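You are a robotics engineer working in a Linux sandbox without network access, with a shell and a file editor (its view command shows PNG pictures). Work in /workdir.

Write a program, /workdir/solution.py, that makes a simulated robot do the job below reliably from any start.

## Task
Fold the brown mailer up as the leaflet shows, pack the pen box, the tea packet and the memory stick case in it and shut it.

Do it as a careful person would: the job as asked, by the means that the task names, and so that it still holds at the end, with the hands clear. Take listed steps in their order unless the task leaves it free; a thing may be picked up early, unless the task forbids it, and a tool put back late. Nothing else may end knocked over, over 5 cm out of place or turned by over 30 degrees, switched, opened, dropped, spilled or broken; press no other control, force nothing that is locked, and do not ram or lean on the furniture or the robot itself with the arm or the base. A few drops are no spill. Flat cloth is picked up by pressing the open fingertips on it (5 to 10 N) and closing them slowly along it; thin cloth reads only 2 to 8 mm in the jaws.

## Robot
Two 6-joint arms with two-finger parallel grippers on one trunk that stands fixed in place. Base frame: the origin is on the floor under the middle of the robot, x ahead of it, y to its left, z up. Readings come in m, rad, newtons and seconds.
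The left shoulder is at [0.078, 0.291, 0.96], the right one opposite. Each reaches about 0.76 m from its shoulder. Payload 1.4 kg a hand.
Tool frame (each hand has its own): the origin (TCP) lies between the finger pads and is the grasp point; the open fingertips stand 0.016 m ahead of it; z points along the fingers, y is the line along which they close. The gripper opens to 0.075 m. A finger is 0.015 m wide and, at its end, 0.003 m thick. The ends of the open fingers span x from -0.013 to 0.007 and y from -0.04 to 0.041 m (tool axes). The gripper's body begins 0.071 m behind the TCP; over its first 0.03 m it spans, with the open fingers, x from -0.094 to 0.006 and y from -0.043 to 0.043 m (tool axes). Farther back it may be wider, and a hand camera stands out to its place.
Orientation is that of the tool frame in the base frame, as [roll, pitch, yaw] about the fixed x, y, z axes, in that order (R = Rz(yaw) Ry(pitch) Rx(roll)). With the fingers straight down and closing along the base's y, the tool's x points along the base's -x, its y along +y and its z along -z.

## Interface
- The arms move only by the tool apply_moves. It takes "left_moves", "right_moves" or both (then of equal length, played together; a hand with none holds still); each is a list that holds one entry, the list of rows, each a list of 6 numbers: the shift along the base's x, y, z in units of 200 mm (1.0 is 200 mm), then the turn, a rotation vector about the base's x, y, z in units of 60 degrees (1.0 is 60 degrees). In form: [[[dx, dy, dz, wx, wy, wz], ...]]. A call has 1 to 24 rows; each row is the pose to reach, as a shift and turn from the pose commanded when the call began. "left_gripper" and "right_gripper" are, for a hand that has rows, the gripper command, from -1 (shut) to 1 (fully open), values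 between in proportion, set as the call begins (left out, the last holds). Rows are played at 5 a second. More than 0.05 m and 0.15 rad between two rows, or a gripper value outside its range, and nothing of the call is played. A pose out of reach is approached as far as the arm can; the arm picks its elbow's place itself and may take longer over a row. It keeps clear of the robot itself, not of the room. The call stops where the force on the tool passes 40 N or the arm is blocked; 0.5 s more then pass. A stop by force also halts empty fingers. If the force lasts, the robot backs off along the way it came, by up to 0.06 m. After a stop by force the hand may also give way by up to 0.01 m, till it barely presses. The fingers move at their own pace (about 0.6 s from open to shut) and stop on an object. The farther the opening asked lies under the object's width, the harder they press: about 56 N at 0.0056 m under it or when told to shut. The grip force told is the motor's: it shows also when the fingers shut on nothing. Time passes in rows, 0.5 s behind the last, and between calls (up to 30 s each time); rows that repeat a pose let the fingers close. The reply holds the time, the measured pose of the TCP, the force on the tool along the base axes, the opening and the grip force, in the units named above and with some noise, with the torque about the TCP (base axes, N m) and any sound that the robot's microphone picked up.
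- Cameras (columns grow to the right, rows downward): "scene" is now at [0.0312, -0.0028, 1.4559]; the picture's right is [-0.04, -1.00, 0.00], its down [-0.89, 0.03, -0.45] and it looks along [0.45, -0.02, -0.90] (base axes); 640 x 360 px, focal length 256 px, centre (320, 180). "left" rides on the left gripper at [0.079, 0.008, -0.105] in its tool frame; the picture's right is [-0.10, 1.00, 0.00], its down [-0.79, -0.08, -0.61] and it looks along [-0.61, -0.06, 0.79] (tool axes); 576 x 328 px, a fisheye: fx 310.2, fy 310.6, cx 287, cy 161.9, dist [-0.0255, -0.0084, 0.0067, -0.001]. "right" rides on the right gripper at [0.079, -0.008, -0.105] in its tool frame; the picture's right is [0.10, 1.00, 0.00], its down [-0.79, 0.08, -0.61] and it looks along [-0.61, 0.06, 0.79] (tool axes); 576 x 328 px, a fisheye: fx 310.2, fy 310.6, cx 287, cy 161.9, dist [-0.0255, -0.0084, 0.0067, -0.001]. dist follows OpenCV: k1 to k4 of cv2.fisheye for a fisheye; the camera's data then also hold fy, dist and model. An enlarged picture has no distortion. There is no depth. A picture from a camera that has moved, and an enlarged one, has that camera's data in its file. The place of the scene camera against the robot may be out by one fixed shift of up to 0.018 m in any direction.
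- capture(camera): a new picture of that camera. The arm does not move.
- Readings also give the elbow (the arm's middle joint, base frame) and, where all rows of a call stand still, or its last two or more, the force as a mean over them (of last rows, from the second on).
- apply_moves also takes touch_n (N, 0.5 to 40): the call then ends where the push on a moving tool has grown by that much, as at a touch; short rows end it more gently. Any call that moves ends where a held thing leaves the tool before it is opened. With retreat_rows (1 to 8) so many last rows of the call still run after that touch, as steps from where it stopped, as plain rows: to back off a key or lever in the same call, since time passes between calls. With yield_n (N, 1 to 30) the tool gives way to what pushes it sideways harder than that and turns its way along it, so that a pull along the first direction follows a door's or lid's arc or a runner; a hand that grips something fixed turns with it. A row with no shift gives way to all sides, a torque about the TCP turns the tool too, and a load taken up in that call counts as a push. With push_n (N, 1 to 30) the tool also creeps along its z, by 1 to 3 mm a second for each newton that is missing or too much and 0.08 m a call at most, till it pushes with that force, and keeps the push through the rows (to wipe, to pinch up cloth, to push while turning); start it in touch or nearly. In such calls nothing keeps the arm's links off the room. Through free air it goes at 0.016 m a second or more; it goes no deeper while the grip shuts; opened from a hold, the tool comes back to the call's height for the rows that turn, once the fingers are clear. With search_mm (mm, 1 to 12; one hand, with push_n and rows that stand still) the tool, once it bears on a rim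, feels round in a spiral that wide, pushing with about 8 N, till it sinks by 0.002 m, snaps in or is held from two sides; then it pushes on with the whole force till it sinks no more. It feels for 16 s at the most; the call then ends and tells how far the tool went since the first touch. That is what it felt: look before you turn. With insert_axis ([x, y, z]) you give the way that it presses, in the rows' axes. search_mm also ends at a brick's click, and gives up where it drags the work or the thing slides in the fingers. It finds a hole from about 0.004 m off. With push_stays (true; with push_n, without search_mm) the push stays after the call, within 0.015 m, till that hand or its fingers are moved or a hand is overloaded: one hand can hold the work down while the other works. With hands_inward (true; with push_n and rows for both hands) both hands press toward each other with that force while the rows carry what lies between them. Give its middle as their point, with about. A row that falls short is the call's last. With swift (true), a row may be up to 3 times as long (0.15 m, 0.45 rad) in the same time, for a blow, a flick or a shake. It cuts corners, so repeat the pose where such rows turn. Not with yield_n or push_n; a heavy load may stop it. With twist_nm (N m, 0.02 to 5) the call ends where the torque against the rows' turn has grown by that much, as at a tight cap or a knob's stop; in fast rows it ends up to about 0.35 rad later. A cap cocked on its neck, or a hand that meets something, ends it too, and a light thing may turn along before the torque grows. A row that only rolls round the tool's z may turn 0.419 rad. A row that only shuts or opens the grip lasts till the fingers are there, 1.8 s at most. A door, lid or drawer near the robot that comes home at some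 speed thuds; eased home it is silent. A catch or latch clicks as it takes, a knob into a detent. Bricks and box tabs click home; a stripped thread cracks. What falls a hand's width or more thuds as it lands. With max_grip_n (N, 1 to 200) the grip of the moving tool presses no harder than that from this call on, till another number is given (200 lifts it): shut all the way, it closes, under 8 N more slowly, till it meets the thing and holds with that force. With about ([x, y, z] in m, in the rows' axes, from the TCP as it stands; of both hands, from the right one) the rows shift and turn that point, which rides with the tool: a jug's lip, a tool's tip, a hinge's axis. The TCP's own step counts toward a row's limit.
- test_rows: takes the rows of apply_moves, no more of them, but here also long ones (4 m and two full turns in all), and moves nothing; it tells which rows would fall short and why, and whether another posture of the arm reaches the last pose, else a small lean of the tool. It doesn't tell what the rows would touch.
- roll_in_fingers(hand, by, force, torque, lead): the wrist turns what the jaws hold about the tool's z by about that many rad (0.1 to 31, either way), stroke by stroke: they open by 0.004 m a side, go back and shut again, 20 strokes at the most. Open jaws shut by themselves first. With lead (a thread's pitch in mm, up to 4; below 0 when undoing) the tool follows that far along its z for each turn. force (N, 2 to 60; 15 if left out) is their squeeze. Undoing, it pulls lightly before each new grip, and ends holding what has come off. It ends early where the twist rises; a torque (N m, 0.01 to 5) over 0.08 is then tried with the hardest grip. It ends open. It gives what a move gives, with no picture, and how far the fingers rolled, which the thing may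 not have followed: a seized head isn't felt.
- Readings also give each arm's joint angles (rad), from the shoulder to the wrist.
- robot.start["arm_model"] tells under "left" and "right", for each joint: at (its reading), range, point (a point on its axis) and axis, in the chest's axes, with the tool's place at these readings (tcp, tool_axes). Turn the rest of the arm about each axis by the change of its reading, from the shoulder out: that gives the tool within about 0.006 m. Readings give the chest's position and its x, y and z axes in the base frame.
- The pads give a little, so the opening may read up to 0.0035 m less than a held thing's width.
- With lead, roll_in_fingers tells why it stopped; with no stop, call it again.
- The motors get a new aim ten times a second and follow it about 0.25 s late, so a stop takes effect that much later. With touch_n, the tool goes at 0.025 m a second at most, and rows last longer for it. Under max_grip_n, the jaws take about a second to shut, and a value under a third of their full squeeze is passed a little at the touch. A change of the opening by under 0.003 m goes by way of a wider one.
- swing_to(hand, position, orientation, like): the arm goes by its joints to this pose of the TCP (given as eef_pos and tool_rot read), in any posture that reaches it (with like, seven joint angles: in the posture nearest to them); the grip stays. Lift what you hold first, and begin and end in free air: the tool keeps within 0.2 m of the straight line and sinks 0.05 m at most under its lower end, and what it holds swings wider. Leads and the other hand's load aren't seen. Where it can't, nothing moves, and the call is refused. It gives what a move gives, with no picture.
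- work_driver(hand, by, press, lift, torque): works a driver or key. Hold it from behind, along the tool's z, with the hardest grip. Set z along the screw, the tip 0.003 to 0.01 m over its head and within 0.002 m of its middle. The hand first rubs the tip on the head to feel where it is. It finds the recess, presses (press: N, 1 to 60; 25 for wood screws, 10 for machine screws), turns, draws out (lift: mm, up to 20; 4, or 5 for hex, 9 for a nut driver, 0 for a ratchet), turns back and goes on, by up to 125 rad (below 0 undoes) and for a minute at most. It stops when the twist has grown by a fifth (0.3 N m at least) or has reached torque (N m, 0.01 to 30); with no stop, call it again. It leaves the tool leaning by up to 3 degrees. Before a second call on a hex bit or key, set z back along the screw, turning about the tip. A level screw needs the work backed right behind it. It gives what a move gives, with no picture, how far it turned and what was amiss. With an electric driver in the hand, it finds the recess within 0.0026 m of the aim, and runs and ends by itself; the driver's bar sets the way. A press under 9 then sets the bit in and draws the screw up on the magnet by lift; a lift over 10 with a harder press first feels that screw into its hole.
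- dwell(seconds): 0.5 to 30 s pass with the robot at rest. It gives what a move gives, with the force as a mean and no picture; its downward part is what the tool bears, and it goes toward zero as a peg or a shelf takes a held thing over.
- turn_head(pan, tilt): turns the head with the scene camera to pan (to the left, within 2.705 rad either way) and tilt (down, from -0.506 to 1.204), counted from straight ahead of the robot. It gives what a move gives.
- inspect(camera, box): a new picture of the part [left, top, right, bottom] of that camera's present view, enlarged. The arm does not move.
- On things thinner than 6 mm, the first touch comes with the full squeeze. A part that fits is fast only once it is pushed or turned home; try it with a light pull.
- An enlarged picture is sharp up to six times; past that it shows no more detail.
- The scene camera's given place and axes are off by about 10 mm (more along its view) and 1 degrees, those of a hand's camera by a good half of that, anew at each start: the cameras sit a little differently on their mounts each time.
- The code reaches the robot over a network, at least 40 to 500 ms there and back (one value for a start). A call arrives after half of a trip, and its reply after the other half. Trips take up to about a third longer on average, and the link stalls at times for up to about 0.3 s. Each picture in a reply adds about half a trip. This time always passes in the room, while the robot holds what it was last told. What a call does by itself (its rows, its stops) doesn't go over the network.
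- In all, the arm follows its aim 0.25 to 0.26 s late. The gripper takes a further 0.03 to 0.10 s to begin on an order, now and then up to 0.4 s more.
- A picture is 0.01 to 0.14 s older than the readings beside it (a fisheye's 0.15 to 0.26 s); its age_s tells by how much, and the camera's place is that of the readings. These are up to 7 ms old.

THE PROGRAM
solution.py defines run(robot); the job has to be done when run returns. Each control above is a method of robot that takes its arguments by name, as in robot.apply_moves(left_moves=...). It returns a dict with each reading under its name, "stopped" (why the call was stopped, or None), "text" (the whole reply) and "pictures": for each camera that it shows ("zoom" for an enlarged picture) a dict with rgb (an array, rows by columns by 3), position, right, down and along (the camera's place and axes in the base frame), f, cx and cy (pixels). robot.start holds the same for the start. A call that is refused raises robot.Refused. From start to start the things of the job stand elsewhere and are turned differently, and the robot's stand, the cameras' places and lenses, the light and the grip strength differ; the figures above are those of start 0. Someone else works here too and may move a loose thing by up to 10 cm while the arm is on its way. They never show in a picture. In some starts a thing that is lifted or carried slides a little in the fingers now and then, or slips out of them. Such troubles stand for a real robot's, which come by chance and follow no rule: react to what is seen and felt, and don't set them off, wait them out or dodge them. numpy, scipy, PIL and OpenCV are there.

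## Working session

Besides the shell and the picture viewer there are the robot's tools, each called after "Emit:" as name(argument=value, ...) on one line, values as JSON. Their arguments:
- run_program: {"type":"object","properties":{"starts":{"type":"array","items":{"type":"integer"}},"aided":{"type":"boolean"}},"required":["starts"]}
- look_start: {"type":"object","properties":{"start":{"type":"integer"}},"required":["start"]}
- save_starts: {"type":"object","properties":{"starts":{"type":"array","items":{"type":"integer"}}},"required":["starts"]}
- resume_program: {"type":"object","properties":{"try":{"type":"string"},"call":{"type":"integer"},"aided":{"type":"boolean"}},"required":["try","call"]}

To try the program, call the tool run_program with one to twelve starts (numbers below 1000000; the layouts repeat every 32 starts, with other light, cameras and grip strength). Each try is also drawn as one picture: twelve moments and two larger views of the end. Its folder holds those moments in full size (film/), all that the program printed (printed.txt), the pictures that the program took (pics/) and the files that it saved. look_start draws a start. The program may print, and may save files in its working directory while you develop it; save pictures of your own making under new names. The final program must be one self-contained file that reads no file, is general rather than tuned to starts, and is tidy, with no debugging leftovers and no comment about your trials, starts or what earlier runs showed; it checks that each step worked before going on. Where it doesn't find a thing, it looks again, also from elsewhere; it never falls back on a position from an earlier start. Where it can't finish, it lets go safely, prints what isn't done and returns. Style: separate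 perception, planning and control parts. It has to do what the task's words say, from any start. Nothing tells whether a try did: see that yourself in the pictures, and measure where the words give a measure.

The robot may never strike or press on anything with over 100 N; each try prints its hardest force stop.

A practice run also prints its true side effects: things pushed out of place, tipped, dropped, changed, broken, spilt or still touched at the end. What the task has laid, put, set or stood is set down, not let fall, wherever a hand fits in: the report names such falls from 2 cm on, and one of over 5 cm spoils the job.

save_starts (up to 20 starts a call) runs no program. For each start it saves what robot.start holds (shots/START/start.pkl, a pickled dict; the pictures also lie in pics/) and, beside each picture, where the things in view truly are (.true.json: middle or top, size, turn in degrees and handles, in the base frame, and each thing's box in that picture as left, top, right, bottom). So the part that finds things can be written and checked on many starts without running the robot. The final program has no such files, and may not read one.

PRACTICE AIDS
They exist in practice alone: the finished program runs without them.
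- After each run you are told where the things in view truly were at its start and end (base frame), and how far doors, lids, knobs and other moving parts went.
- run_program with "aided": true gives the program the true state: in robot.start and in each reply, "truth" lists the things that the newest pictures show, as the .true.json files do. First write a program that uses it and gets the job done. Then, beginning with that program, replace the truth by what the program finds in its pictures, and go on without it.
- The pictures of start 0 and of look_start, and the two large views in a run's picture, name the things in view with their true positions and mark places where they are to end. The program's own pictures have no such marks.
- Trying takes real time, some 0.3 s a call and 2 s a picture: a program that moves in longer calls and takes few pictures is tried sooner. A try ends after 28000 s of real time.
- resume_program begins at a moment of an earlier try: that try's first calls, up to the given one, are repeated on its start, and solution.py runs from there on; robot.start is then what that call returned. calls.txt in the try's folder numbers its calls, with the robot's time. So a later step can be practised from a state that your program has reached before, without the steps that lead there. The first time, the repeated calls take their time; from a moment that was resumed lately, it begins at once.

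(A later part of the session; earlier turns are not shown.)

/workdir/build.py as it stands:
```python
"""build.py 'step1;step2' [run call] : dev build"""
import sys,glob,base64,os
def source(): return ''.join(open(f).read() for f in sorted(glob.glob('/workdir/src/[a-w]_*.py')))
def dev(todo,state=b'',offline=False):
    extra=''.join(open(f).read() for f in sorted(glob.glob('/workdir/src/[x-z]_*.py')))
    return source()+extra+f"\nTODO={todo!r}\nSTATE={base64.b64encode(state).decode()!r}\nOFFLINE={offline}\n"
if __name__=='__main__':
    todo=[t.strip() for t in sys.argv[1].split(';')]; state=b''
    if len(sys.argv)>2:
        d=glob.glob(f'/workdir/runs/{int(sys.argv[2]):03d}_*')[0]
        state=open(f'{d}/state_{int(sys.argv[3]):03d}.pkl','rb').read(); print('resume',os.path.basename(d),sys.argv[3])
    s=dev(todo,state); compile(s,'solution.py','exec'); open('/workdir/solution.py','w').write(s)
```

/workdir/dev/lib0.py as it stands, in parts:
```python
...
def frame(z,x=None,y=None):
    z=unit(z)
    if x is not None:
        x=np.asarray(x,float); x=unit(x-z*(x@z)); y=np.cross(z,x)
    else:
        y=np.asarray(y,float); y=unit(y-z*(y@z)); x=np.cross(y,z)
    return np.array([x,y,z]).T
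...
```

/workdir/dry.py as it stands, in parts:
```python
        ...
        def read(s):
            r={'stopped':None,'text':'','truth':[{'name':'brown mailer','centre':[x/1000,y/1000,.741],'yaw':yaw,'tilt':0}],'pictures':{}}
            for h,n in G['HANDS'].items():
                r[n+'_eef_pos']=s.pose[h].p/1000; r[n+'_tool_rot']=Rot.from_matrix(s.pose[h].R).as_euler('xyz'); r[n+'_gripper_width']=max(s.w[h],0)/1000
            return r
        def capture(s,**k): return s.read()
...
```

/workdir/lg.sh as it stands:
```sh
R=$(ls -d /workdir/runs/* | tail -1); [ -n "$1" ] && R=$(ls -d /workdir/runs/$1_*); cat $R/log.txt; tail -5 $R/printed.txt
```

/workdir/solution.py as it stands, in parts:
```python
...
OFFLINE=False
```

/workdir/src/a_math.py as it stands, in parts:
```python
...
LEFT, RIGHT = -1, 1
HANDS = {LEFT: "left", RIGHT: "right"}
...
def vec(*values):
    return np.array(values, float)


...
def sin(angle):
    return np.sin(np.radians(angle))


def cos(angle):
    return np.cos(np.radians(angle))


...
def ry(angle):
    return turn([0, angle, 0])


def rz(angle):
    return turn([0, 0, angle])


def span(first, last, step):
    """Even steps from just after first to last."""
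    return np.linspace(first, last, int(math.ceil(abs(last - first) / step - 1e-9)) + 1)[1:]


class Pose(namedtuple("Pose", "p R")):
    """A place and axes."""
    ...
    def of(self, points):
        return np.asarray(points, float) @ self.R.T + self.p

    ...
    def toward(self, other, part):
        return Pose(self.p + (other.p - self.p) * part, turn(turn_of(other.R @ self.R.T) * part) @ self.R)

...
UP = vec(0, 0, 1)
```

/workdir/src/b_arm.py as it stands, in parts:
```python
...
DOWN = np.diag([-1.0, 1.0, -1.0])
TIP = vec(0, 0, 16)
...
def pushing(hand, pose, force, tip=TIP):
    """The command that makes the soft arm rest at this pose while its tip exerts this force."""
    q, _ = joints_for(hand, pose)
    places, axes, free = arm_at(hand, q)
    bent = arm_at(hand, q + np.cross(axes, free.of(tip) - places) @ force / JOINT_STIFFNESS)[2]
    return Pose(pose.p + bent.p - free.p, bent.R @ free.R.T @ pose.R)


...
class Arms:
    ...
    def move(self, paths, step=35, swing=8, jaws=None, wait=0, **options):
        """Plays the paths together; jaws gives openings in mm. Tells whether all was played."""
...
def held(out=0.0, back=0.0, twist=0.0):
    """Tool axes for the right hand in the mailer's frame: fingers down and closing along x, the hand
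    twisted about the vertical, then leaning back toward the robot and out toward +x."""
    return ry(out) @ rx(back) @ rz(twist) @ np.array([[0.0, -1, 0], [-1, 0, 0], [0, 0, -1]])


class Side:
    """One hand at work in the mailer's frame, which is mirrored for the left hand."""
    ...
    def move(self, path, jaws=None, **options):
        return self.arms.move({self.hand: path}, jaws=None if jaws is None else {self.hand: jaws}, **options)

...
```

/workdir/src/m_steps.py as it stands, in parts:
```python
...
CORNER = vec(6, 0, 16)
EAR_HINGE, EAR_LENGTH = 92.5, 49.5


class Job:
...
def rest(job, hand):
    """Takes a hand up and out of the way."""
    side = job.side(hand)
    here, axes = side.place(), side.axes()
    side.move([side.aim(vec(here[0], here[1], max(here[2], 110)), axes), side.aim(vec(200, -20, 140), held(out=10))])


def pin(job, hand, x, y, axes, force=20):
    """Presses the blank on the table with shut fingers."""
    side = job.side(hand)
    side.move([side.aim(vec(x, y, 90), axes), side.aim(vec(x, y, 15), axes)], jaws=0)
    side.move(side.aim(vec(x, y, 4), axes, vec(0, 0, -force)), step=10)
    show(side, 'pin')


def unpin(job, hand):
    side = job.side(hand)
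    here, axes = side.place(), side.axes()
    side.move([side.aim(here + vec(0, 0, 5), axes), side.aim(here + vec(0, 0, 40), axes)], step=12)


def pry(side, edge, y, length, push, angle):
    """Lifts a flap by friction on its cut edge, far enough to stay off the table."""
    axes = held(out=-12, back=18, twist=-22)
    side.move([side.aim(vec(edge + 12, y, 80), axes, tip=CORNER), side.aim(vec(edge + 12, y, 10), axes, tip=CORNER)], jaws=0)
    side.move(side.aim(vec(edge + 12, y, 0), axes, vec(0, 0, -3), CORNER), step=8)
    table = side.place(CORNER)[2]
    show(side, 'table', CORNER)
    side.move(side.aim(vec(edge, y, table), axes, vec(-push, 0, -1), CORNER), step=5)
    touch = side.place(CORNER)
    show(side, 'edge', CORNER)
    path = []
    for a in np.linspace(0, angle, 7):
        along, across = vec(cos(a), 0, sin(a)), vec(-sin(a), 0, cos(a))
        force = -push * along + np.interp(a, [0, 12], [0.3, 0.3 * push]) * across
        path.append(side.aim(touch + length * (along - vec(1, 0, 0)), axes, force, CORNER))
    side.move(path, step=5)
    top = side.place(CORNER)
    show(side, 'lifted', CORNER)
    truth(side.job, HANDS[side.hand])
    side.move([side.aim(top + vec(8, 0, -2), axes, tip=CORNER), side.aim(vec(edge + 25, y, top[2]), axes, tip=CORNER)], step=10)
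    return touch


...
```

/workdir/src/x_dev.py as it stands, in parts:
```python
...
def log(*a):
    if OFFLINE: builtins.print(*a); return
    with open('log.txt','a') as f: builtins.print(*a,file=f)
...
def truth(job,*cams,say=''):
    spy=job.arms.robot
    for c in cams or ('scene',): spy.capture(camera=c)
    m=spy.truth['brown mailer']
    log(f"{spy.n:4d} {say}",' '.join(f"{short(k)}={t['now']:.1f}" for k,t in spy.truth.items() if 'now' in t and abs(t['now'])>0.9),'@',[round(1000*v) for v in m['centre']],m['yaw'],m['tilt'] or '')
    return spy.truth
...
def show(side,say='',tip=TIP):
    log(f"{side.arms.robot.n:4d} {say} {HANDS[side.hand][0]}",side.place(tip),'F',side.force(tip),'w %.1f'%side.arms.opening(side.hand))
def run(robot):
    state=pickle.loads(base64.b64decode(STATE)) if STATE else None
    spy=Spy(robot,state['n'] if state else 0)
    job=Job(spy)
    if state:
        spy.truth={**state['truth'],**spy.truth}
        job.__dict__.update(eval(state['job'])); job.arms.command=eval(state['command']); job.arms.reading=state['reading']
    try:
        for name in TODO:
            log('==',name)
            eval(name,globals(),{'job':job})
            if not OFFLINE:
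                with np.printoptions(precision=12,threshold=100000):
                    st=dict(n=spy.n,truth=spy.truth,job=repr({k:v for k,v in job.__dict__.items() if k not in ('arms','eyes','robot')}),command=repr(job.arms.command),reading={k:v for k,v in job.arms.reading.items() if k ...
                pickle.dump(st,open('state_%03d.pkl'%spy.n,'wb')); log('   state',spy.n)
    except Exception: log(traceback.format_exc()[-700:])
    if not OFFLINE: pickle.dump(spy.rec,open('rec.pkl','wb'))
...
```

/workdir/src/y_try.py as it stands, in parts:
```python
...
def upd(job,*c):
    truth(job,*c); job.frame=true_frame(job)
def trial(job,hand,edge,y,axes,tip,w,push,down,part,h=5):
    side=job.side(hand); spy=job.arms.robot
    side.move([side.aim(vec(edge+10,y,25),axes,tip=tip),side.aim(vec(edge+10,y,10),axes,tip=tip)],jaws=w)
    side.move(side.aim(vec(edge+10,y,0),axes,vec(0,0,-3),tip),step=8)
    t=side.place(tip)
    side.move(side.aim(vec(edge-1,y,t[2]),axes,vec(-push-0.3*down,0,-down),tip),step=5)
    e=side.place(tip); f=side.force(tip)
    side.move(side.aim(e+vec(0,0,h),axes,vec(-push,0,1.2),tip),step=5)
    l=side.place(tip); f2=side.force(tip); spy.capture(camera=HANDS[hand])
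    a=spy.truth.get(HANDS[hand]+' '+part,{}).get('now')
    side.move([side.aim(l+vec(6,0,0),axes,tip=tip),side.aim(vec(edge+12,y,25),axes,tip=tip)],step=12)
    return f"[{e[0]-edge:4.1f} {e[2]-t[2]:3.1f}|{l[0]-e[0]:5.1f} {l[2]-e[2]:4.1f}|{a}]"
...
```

```bash
sh /workdir/lg.sh
```

```text
== setup(job)
   state 1
== rest(job,RIGHT)
   state 2
== grid(job,LEFT)
   4 pin r [56.1  6.3 -2. ] F [ -2.    0.4 -21.1] w 0.1
closed -20       [-1.1 0.1| -5.5  5.0|1.0] [ 0.1 -0.2| -5.6  5.0|0.2] [-2.2 0.3|  0.1  5.3|5.6] [-2.2 -0.5|  0.4  5.5|5.1]
closed -12       [-0.7 0.2| -5.1  5.1|1.1] [ 0.0 -0.2| -0.7  5.1|4.3] [-2.0 0.2|  0.1  5.3|5.6] [-2.0 0.1|  0.0  5.1|4.8]
closed -4        [-0.5 0.5| -0.2  4.8|5.4] [ 4.3 0.6| -4.2  4.5|4.3] [-1.5 0.3| -0.4  6.0|6.8] [-1.6 -0.0| -0.1  4.4|4.5]
closed +4        [-0.4 1.0|  0.1  4.3|5.0] [ 6.1 0.3| -5.5  4.6|3.3] [-1.2 0.9| -0.2  3.6|4.0] [-1.5 0.8|  0.1  4.8|5.0]
closed -10 flat  [ 0.4 0.5|  0.2  3.9|4.1] [ 0.1 -0.4|  0.5  4.8|4.9] [-1.0 0.1|  0.2  5.4|6.0] [-0.9 0.5|  0.6  2.9|3.4]
closed 0 sharp   [ 0.2 0.8|  0.2  4.2|4.0] [ 7.4 0.1| -5.3  4.6|4.3] [-0.7 0.9|  0.2  4.3|4.4] [-0.9 0.4|  0.2  3.9|4.3]
pad +7           [-2.7 0.0| -0.0  4.1|5.2] [ 0.4 -0.1| -2.2  4.4|3.7] [-3.9 0.7|  0.1  3.0|3.9] [-4.5 0.8|  0.7  3.9|4.9]
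pad +8 corner    [-3.2 0.4| -0.2  5.4|6.1] [-3.3 0.2| -0.0  5.2|5.8] [-4.3 0.3| -0.2  3.7|4.2] [-4.7 0.3| -0.1  4.7|4.6]
flank -8         [-0.9 0.3| -0.0  4.1|4.8] [ 0.8 -0.1| -0.8  4.0|4.1] [-1.8 0.3| -0.1  4.6|5.3] [-2.1 0.1|  0.4  3.3|4.0]
edge -8          [ 2.1 0.6|  0.3  3.8|4.3] [ 5.3 0.3| -2.2  4.6|4.6] [ 1.1 0.7|  0.4  4.8|5.3] [ 0.8 0.2|  0.6  3.8|3.7]
edge -2          [ 2.1 0.5|  0.6  4.3|4.2] [ 2.2 0.4|  0.5  3.1|3.5] [ 1.3 1.0| -0.1  4.5|4.8] [ 1.0 0.5|  0.6  5.0|5.4]
   state 272
== upd(job)
 273   @ [387, 120, 741] -95.0 
   state 273
```

```bash
cd /workdir && cat >> src/m_steps.py <<'EOF'


def reaching(hand, point):
    """Tool axes, in the base frame, with which a hand reaches a point on the table most easily."""
    away = point[:2] - vec(60, -300 * hand)
    lean = np.interp(np.linalg.norm(away), [380, 630], [0, 42])
    return rz(math.degrees(math.atan2(away[1], away[0]))) @ ry(-lean) @ DOWN


def slide(job, goal, press=7):
    """Drags the flat blank to the goal under two fingertips."""
    spots = {LEFT: vec(-150, 0, 3), RIGHT: vec(195, 0, 3)}

    def aim(hand, frame, lift=0, force=None):
        point = frame.of(spots[hand]) + lift * UP
        R = reaching(hand, point)
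        pose = Pose(point - R @ TIP, R)
        return pose if force is None else pushing(hand, pose, force)

    start = job.frame
    job.arms.move({hand: [aim(hand, start, 100), aim(hand, start, 15)] for hand in HANDS}, jaws={LEFT: 0, RIGHT: 0})
    job.arms.move({hand: aim(hand, start, 0, -press * UP) for hand in HANDS}, step=8)
    paths = {}
    for hand in HANDS:
        way = goal.of(spots[hand]) - start.of(spots[hand])
        force = press * (0.5 * way / max(np.linalg.norm(way), 4) - UP)
        paths[hand] = [aim(hand, start.toward(goal, part), 0, force) for part in np.linspace(0, 1, 5)]
    job.arms.move(paths, step=15)
    for hand in HANDS: show(Side(job.arms, hand, goal))
    job.arms.move({hand: [aim(hand, goal, 0, -press * UP), aim(hand, goal, 60)] for hand in HANDS}, step=15)
EOF
cat >> src/y_try.py <<'EOF'
def place(job,x,y,yaw=-90):
    goal=Pose(vec(x,y,740),rz(yaw))
    for k in range(4):
        if np.linalg.norm(job.frame.p-goal.p)<5 and abs(job.frame.yaw-yaw)<1.5: break
        slide(job,goal); upd(job)
        if OFFLINE: job.frame=goal
    for h in HANDS: rest(job,h)
def trialf(job,x,axes,tip,w,push,h=14):
    side=job.side(RIGHT); spy=job.arms.robot; edge=-124.6
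    side.move([side.aim(vec(x,edge-10,25),axes,tip=tip),side.aim(vec(x,edge-10,10),axes,tip=tip)],jaws=w)
    side.move(side.aim(vec(x,edge-10,0),axes,vec(0,0,-3),tip),step=8)
    t=side.place(tip)
    side.move(side.aim(vec(x,edge+1,t[2]),axes,vec(0,push+0.6,-2),tip),step=6)
    e=side.place(tip); f=side.force(tip)
    side.move(side.aim(e+vec(0,1.5,h),axes,vec(0,push+0.5,2.7-push*h/70),tip),step=5)
    l=side.place(tip); f2=side.force(tip); spy.capture(camera='right')
    a=spy.truth.get('front wall',{}).get('now')
    side.move([side.aim(l+vec(0,-6,0),axes,tip=tip),side.aim(vec(x,edge-10,25),axes,tip=tip)],step=12)
    return f"[{e[1]-edge:4.1f} {e[2]-t[2]:3.1f}|{l[1]-e[1]:5.1f} {l[2]-e[2]:4.1f}|{a}]"
def gridf(job):
    pin(job,LEFT,0,-15,held(out=33,back=-8,twist=40))
    side=job.side(RIGHT); side.move(side.aim(vec(60,-120,80),held(twist=100)))
    P=lambda x,y: vec(x,y,16)
    F=lambda out,back,twist: rz(-90)@held(out,-back,180-twist)
    for name,axes,tip,w in (
        ('closed -12',F(-12,18,-22),CORNER,0),('closed -6',F(-6,18,-22),CORNER,0),('closed 0',F(0,18,-22),CORNER,0),('closed +5',F(5,18,-22),CORNER,0),
        ('closed -4 flat',F(-4,0,0),TIP,0),('closed 0 sharp',F(0,28,-40),CORNER,0),('closed -6 sharp',F(-6,28,-40),CORNER,0),
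        ('pad +6',F(6,0,0),P(0,37.5),75),('pad +8 corner',F(8,12,-10),P(6,37.5),75),('pad +14 corner',F(14,12,-10),P(6,37.5),75)):
        out=[trialf(job,45,axes,tip,w,push) for push in (4,5.5,7)]
        log(f'{name:16s}',*out)
    rest(job,RIGHT); unpin(job,LEFT); rest(job,LEFT)
EOF
T='setup(job);place(job,405,50);gridf(job);upd(job)'
python3 dry.py "$T" 386,118,-95; python3 build.py "$T"
```

```text
POSE (386.0, 118.0, -95.0)
**trialf:2<gridf:9                                   margin 0.71 r4 gap 17 ('f-', 'base') axes 155 plate 21 table 59
**trialf:3<gridf:9                                   margin 0.73 r3 gap 16 ('base', 'base') axes 154 plate 32 table 59
**trialf:5<gridf:9                                   margin 0.75 r3 gap 5 ('base', 'base') axes 144 plate 38 table 57
**trialf:7<gridf:9                                   margin 0.72 r4 gap 6 ('f-', 'base') axes 144 plate 44 table 59
**trialf:10<gridf:9                                  margin 0.71 r4 gap 13 ('f-', 'base') axes 150 plate 35 table 59
```

```bash
cd /workdir && sed -i 's/pin(job,LEFT,0,-15,held(out=33,back=-8,twist=40))/pin(job,LEFT,5,-10,held(out=36,back=-8,twist=40))/; s/trialf(job,45,/trialf(job,50,/' src/y_try.py
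T='setup(job);place(job,405,50);gridf(job);upd(job)'
python3 dry.py "$T" 386,118,-95; python3 build.py "$T"
```

```text
POSE (386.0, 118.0, -95.0)
**trialf:2<gridf:9                                   margin 0.72 r3 gap 27 ('f-', 'rail') axes 168 plate 29 table 52
**trialf:5<gridf:9                                   margin 0.73 r3 gap 17 ('base', 'base') axes 160 plate 41 table 52
**trialf:7<gridf:9                                   margin 0.74 r4 gap 12 ('base', 'rail') axes 154 plate 44 table 52
```

Emit:
run_program(starts=[9], aided=true)

```text
start 9: the program ran to its end; ended at 317 s after 205 calls; force stops 0; side effects: none; picture: runs/036_start9/film.png
truly, at the start (base frame, m): brown mailer middle [0.386, 0.118, 0.741], turned -95.0 degrees; pen box middle [0.492, -0.293, 0.748], turned -81.0 degrees; brown mailer inside top [0.39, 0.118, 0.743], turned -95.0 degrees; tea packet middle [0.329, -0.28, 0.748], turned 95.0 degrees; memory stick case middle [0.601, -0.323, 0.748], turned 50.0 degrees; brown mailer right front ear middle [0.288, 0.01, 0.741], turned to -0.0 degrees (shut 90.0, open 0.0); brown mailer front wall middle [0.297, 0.126, 0.741], turned to 0.0 degrees (shut 90.0, open 0.0); brown mailer right inner wall middle [0.368, -0.089, 0.741], turned to 0.0 degrees (shut 90.0, open 0.0); brown mailer right outer wall middle [0.375, -0.013, 0.741], turned to -0.0 degrees (shut 90.0, open 0.0); brown mailer right wall top middle [0.372, -0.051, 0.741], turned to 0.0 degrees (shut 90.0, open 0.0); brown mailer right back ear middle [0.464, -0.005, 0.741], turned to 0.0 degrees (shut 90.0, open 0.0); brown mailer left front ear middle [0.308, 0.242, 0.741], turned to -0.0 degrees (shut 90.0, open 0.0); brown mailer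 back wall middle [0.475, 0.111, 0.741], turned to -0.0 degrees (shut 90.0, open 0.0); brown mailer left outer wall middle [0.397, 0.249, 0.741], turned to -0.0 degrees (shut 90.0, open 0.0); brown mailer left wall top middle [0.4, 0.288, 0.741], turned to 0.0 degrees (shut 90.0, open 0.0); brown mailer left back ear middle [0.483, 0.227, 0.741], turned to 0.0 degrees (shut 90.0, open 0.0)
truly, at the end (base frame, m): brown mailer middle [0.407, 0.052, 0.741], turned -88.0 degrees; pen box middle [0.492, -0.293, 0.748], turned -81.0 degrees; brown mailer inside top [0.411, 0.052, 0.743], turned -88.0 degrees; tea packet middle [0.329, -0.28, 0.748], turned 95.0 degrees; memory stick case middle [0.601, -0.323, 0.748], turned 50.0 degrees; brown mailer left inner wall middle [0.402, 0.261, 0.742], turned to -0.1 degrees (shut 90.0, open 0.0); brown mailer left wall top middle [0.403, 0.223, 0.742], turned to 0.3 degrees (shut 90.0, open 0.0); brown mailer right inner wall middle [0.413, -0.156, 0.742], turned to 0.1 degrees (shut 90.0, open 0.0); brown mailer right wall top middle [0.412, -0.118, 0.742], turned to -0.1 degrees (shut 90.0, open 0.0); brown mailer left outer wall middle [0.404, 0.184, 0.742], turned to 0.2 degrees (shut 90.0, open 0.0); brown mailer right outer wall middle [0.411, -0.079, 0.742], turned to 0.1 degrees (shut 90.0, open 0.0); brown mailer left front ear middle [0.316, 0.166, 0.742], turned to 0.3 degrees (shut 90.0, open 0.0); brown mailer right front ear middle [0.323, -0.066, 0.742], turned to 0.0 degrees (shut 90.0, open 0.0); brown mailer left back ear middle [0.492, 0.171, 0.742], turned to 0.1 degrees (shut 90.0, open 0.0); brown mailer right back ear middle [0.499, -0.062, 0.742], turned to 0.0 degrees (shut 90.0, open 0.0); brown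 mailer front wall middle [0.318, 0.05, 0.742], turned to 0.2 degrees (shut 90.0, open 0.0)
truly, parts that move: brown mailer right front ear turns from 90 (shut) to 0 (open) degrees: -0 at the start, -0 to -0 on the way, 0 at the end; brown mailer front wall turns from 90 (shut) to 0 (open) degrees: 0 at the start, 0 to 10.6 on the way, 0.2 at the end; brown mailer right inner wall turns from 90 (shut) to 0 (open) degrees: 0 at the start, 0 to 0.3 on the way, 0.1 at the end; brown mailer right outer wall turns from 90 (shut) to 0 (open) degrees: -0 at the start, -0.1 to 0.1 on the way, 0.1 at the end; brown mailer right wall top turns from 90 (shut) to 0 (open) degrees: 0 at the start, -0.2 to 0 on the way, -0.1 at the end; brown mailer right back ear turns from 90 (shut) to 0 (open) degrees: 0 at the start, 0 to 0 on the way, 0 at the end; brown mailer left front ear turns from 90 (shut) to 0 (open) degrees: -0 at the start, -0 to 0.4 on the way, 0.3 at the end; brown mailer back wall turns from 90 (shut) to 0 (open) degrees: -0 at the start, -0 to -0 on the way, 0 at the end
```

```bash
sh /workdir/lg.sh
```

```text
== setup(job)
   state 1
== place(job,405,50)
   4  l [152.4  -3.    1.6] F [-3.8  0.5 -6.4] w 0.0
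   4  r [199.1  -1.    2.5] F [ 2.5  1.6 -6.9] w 0.0
   6   @ [400, 67, 741] -92.0 
   9  l [149.6  -3.1   1.3] F [-3.3  0.2 -6.3] w 0.0
   9  r [197.2  -3.8   2.1] F [ 2.7  2.3 -6.8] w 0.0
  11   @ [404, 55, 741] -90.0 
  14  l [151.   -5.7   1.6] F [-3.4  1.3 -6.7] w 0.0
  14  r [195.7  -2.5   2.3] F [ 3.4  0.9 -6.8] w 0.0
  16   @ [405, 53, 742] -90.0 
   state 18
== gridf(job)
  20 pin l [ 11.1 -11.9   4.6] F [ -1.7   0.1 -21.4] w 0.0
closed -12       [ 2.4 -0.1| 16.6 15.3|0.0] [ 3.4 0.8|  2.0 12.5|9.7] [ 4.0 0.4|  2.2 13.2|10.6]
closed -6        [ 3.5 0.0| 16.5 16.3|0.0] [ 4.1 0.3|  1.9 11.7|9.2] [ 4.8 0.8|  2.3 12.2|9.6]
closed 0         [ 4.3 0.7| 30.7 27.6|0.3] [ 4.9 0.9| 27.5 22.8|0.0] [ 5.3 1.1|  2.6 13.1|10.2]
closed +5        [17.5 5.9| 31.6 28.6|0.0] [30.0 9.5| 41.5 33.2|0.0] [38.6 12.9| 49.8 37.9|0.0]
closed -4 flat   [ 3.6 0.2| 23.6 21.5|0.1] [ 3.9 0.6|  1.7 12.4|9.9] [ 4.4 0.3|  2.1 12.8|9.8]
closed 0 sharp   [22.9 7.1| 34.9 32.1|0.0] [ 5.8 0.6| 40.7 34.5|0.8] [ 6.3 0.3| 42.2 33.8|0.0]
closed -6 sharp  [ 5.7 -0.0| 32.9 29.4|0.8] [35.3 10.9| 46.3 35.0|0.5] [ 7.0 0.5| 38.9 28.3|0.0]
  !! 165 right hand out of reach, approached as far as the arm can: row 1 (row 1: the arm would meet the other arm; short by 0.004 m and 0.035 rad)
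pad +6           [ 6.9 0.3| 27.2 20.0|1.2] [ 7.4 0.5|  2.0 12.2|10.5] [ 8.0 0.6| 35.2 21.4|0.7]
pad +8 corner    [ 9.2 0.3|  1.7 12.0|9.9] [ 9.6 0.1|  2.0 11.5|8.9] [10.3 0.5|  1.9 11.1|8.8]
pad +14 corner   [ 9.3 0.7| 35.2 24.8|1.1] [ 9.9 0.8| 43.4 27.2|0.6] [10.4 0.3| 46.0 27.7|0.2]
   state 204
== upd(job)
 205   @ [407, 52, 741] -88.0 
   state 205
```

```bash
cd /workdir && python3 - <<'EOF'
s=open('src/m_steps.py').read()
a=s.index('def pry('); b=s.index('def reaching(')
s=s[:a]+'''Flap = namedtuple("Flap", "hinge length stiff")
EAR = Flap(92.5, 49.5, 1.6)
WALL = Flap(54.0, 70.6, 3.0)
STRIP = Flap(95.7, 146.3, 0.9)


def radial(angle):
    return vec(cos(angle), 0, sin(angle)), vec(-sin(angle), 0, cos(angle))


def pry(side, flap, y, axes, push, angle):
    """Lifts a flap by friction on its cut edge, so that it stays off the table. Returns where its hinge was felt."""
    def aim(point, force=None):
        return side.aim(point, axes, force, CORNER)

    edge = flap.hinge + flap.length
    side.move([aim(vec(edge + 12, y, 70)), aim(vec(edge + 12, y, 10))], jaws=0)
    side.move(aim(vec(edge + 12, y, 0), vec(0, 0, -3)), step=8)
    table = side.place(CORNER)[2]
    side.move(aim(vec(edge - 1, y, table), vec(-push - 0.6, 0, -2)), step=6)
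    touch = side.place(CORNER)
    show(side, 'edge %.1f' % table, CORNER)
    path = []
    for a in np.linspace(0, angle, 9):
        along, across = radial(a)
        force = -push * along + flap.stiff * np.interp(a, [0, 13], [0, 1]) * across
        path.append(aim(touch + flap.length * (along - vec(1, 0, 0)), force))
    side.move(path, step=7)
    top = side.place(CORNER)
    show(side, 'lifted', CORNER)
    truth(JOB, HANDS[side.hand])
    side.move([aim(top + vec(6, 0, 0)), aim(vec(edge + 12, y, top[2]))], step=12)
    return vec(touch[0] + 0.5 * push - 2 - flap.length, y, touch[2] + 1.5)


def swing(side, flap, hinge, axes, lean, angles, depth=12):
    """The path on which a finger that leans outward carries a flap round from below."""
    path = []
    for a in angles:
        along, across = radial(a)
        point = hinge + flap.length * along - 3.5 * across - depth * radial(max(100 - lean, a))[0]
        force = flap.stiff * (np.interp(a, [15, 50, 160], [0.3, 1.1, 1.7]) * across - np.interp(a, [30, 70], [1, 0]) * along)
        path.append(side.aim(point, axes, force))
    return path


def slip_under(side, flap, hinge, axes, reach):
    side.move([side.aim(hinge + vec(flap.length + 16, 0, 25), axes),
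               side.aim(hinge + vec(flap.length + 12, 0, 0), axes, vec(0, 0, -1.5)),
               side.aim(hinge + vec(flap.length - reach, 0, 0), axes, vec(-1.5, 0, -1))], step=8)


def fold_back_ear(job, hand):
    side = job.side(hand)
    pin(job, -hand, 25, 15, held(out=28))
    hinge = pry(side, EAR, 85, held(out=-8, back=12, twist=-14), 5, 50)
    truth(job, HANDS[hand], say='pried')
    axes = held(out=40)
    slip_under(side, EAR, hinge, axes, 10)
    path = swing(side, EAR, hinge, axes, 40, span(15, 168, 10))
    side.move(path, step=8, wait=5)
    show(side, 'peak')
    truth(job, HANDS[hand])
    side.move(path[-2:6:-1] + [side.aim(hinge + vec(25, 0, 70), axes)], step=12)
    truth(job, HANDS[hand], say='folded')
    rest(job, hand)
    unpin(job, -hand)
    rest(job, -hand)


def front_side(job):
    return Side(job.arms, RIGHT, job.frame @ Pose(np.zeros(3), rz(-90)))


'''+s[b:]
s=s.replace("EAR_HINGE, EAR_LENGTH = 92.5, 49.5\n","")
open('src/m_steps.py','w').write(s)
s=open('src/x_dev.py').read()
s=s.replace("    job=Job(spy)\n","    job=Job(spy); globals()['JOB']=job\n")
open('src/x_dev.py','w').write(s)
s=open('src/y_try.py').read()
s=s[:s.index('def trial(')]+s[s.index('def place('):s.index('def trialf(')]+'''
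def creep(job):
    spy=job.arms.robot
    pin(job,LEFT,0,-15,held(out=33,back=-8,twist=40),22)
    side=front_side(job)
    hinge=pry(side,WALL,35,held(-8,-12,194),7.5,42)
    if truth(job,'right',say='pried').get('front wall',{'now':10})['now']<8: return
    axes=held(22,-20,170)
    slip_under(side,WALL,hinge,axes,6)
    path=swing(side,WALL,hinge,axes,22,span(12,92,8))
    for hold in (0,5,30,90,0,0):
        side.move(path,step=8); 
        for k in range(0,hold,30): spy.dwell(seconds=min(30,hold))
        show(side); truth(job,'right',say=f'held {hold}')
        side.move(path[::-1],step=12); truth(job,'right',say='   free')
        spy.dwell(seconds=30); truth(job,'right',say='   +30')
'''
open('src/y_try.py','w').write(s)
EOF
T='upd(job);fold_back_ear(job,RIGHT);upd(job);fold_back_ear(job,LEFT);upd(job);creep(job)'
python3 dry.py "$T" 405,53,-90; python3 build.py "$T" 36 18
```

```text
POSE (405.0, 53.0, -90.0)
**slip_under:1<creep:7                               margin 0.80 r3 gap 93 ('rail', 'rail') axes 207 plate 26 table 59
resume 036_start9 18
```

Emit:
resume_program(try="036_start9", call=18, aided=true)

```text
start 9: the program ran to its end; ended at 117 s after 48 calls; force stops 0; side effects: mailer is still touched; picture: runs/037_start9/film.png
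truly, at the start (base frame, m): brown mailer middle [0.386, 0.118, 0.741], turned -95.0 degrees; pen box middle [0.492, -0.293, 0.748], turned -81.0 degrees; brown mailer inside top [0.39, 0.118, 0.743], turned -95.0 degrees; tea packet middle [0.329, -0.28, 0.748], turned 95.0 degrees; memory stick case middle [0.601, -0.323, 0.748], turned 50.0 degrees; brown mailer right front ear middle [0.288, 0.01, 0.741], turned to -0.0 degrees (shut 90.0, open 0.0); brown mailer front wall middle [0.297, 0.126, 0.741], turned to 0.0 degrees (shut 90.0, open 0.0); brown mailer right inner wall middle [0.368, -0.089, 0.741], turned to 0.0 degrees (shut 90.0, open 0.0); brown mailer right outer wall middle [0.375, -0.013, 0.741], turned to -0.0 degrees (shut 90.0, open 0.0); brown mailer right wall top middle [0.372, -0.051, 0.741], turned to 0.0 degrees (shut 90.0, open 0.0); brown mailer right back ear middle [0.464, -0.005, 0.741], turned to 0.0 degrees (shut 90.0, open 0.0); brown mailer left front ear middle [0.308, 0.242, 0.741], turned to -0.0 degrees (shut 90.0, open 0.0); brown mailer back wall middle [0.475, 0.111, 0.741], turned to -0.0 degrees (shut 90.0, open 0.0); brown mailer left outer wall middle [0.397, 0.249, 0.741], turned to -0.0 degrees (shut 90.0, open 0.0); brown mailer left wall top middle [0.4, 0.288, 0.741], turned to 0.0 degrees (shut 90.0, open 0.0); brown mailer left back ear middle [0.483, 0.227, 0.741], turned to 0.0 degrees (shut 90.0, open 0.0)
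truly, at the end (base frame, m): brown mailer middle [0.404, 0.057, 0.741], turned -90.0 degrees; brown mailer inside top [0.408, 0.057, 0.743], turned -90.0 degrees; tea packet middle [0.329, -0.28, 0.748], turned 95.0 degrees; memory stick case middle [0.601, -0.323, 0.748], turned 50.0 degrees; brown mailer front wall middle [0.315, 0.057, 0.743], turned to 2.2 degrees (shut 90.0, open 0.0); brown mailer back wall middle [0.494, 0.057, 0.741], turned to -0.0 degrees (shut 90.0, open 0.0); brown mailer right front ear middle [0.316, -0.059, 0.743], turned to 0.0 degrees (shut 90.0, open 0.0); brown mailer left outer wall middle [0.404, 0.189, 0.742], turned to 0.1 degrees (shut 90.0, open 0.0); brown mailer left back ear middle [0.492, 0.147, 0.765], turned to 96.6 degrees (shut 90.0, open 0.0); brown mailer left front ear middle [0.316, 0.173, 0.743], turned to 0.2 degrees (shut 90.0, open 0.0); brown mailer right outer wall middle [0.404, -0.074, 0.742], turned to 0.2 degrees (shut 90.0, open 0.0); brown mailer right back ear middle [0.492, -0.037, 0.765], turned to 84.9 degrees (shut 90.0, open 0.0); brown mailer left wall top middle [0.404, 0.227, 0.742], turned to 0.3 degrees (shut 90.0, open 0.0); brown mailer right wall top middle [0.404, -0.113, 0.742], turned to -0.2 degrees (shut 90.0, open 0.0); brown mailer lid middle [0.582, 0.057, 0.742], turned to 0.0 degrees (shut 90.0, open 0.0); brown mailer left inner wall middle [0.404, 0.266, 0.742], turned to -0.0 degrees (shut 90.0, open 0.0)
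truly, parts that move: brown mailer right front ear turns from 90 (shut) to 0 (open) degrees: -0 at the start, -0 to -0 on the way, 0 at the end; brown mailer front wall turns from 90 (shut) to 0 (open) degrees: 0 at the start, 0 to 2.2 on the way, 2.2 at the end; brown mailer right inner wall turns from 90 (shut) to 0 (open) degrees: 0 at the start, 0 to 0.2 on the way, 0.1 at the end; brown mailer right outer wall turns from 90 (shut) to 0 (open) degrees: -0 at the start, -0 to 0.2 on the way, 0.2 at the end; brown mailer right wall top turns from 90 (shut) to 0 (open) degrees: 0 at the start, -0.2 to 0 on the way, -0.2 at the end; brown mailer right back ear turns from 90 (shut) to 0 (open) degrees: 0 at the start, 0 to 164 on the way, 84.9 at the end; brown mailer left front ear turns from 90 (shut) to 0 (open) degrees: -0 at the start, -0 to 0.2 on the way, 0.2 at the end; brown mailer back wall turns from 90 (shut) to 0 (open) degrees: -0 at the start, -0 to -0 on the way, -0 at the end
```

```bash
sh /workdir/lg.sh | sed 's/@.*//'
```

```text
== upd(job)
  19   
   state 19
== fold_back_ear(job,RIGHT)
  21 pin l [33.3 10.4  2.6] F [ -2.    0.3 -21.3] w 0.2
  24 edge 0.0 r [139.2  81.6   0.9] F [-5.3  0.6 -2.5] w 0.1
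  25 lifted r [112.4  79.9  37.6] F [-3.   0.  -2.1] w 0.1
  26  Rbe=16.7 
  28 pried Rbe=16.7 
  31 peak r [54.9 81.8 10.2] F [-0.5  0.3 -2.2] w 0.1
  32  Rbe=164.0 
  34 folded Rbe=90.9 
   state 37
== upd(job)
  38  Rbe=90.9 
   state 38
== fold_back_ear(job,LEFT)
  40 pin r [36.1  8.  -1.8] F [ -1.7   0.2 -20.4] w 0.1
  43 edge -0.6 l [137.6  80.6   0.1] F [-5.   0.7 -2.7] w 0.2
  44 lifted l [126.1  80.3  32.3] F [-5.4 -0.6 -0.8] w 0.2
  45  Rbe=86.8 Lbe=39.8 
  47 pried Rbe=86.8 Lbe=15.9 
  50 peak l [59.4 84.6 11.9] F [-2.5  0.5 -3.3] w 0.2
  51  Rbe=86.5 Lbe=172.0 
  53 folded Rbe=86.4 Lbe=96.6 
   state 56
== upd(job)
  57  Rbe=84.9 Lbe=96.6 
   state 57
== creep(job)
  59 pin l [  5.4 -16.5   4. ] F [ -1.3   0.  -23. ] w 0.2
  62 edge 2.5 r [120.4  37.9   2.7] F [-7.5 -0.5 -2.2] w 0.1
  63 lifted r [59.6 31.5 50.4] F [-0.4  0.5  0.9] w 0.1
  64  FW=2.2 Rbe=84.9 Lbe=96.6 
  !! 65 right hand out of reach, approached as far as the arm can: row 2 (row 2: the arm would meet the other arm; short by 0.005 m and 0.105 rad)
  66 pried FW=2.2 Rbe=84.9 Lbe=96.6 
   state 66
```

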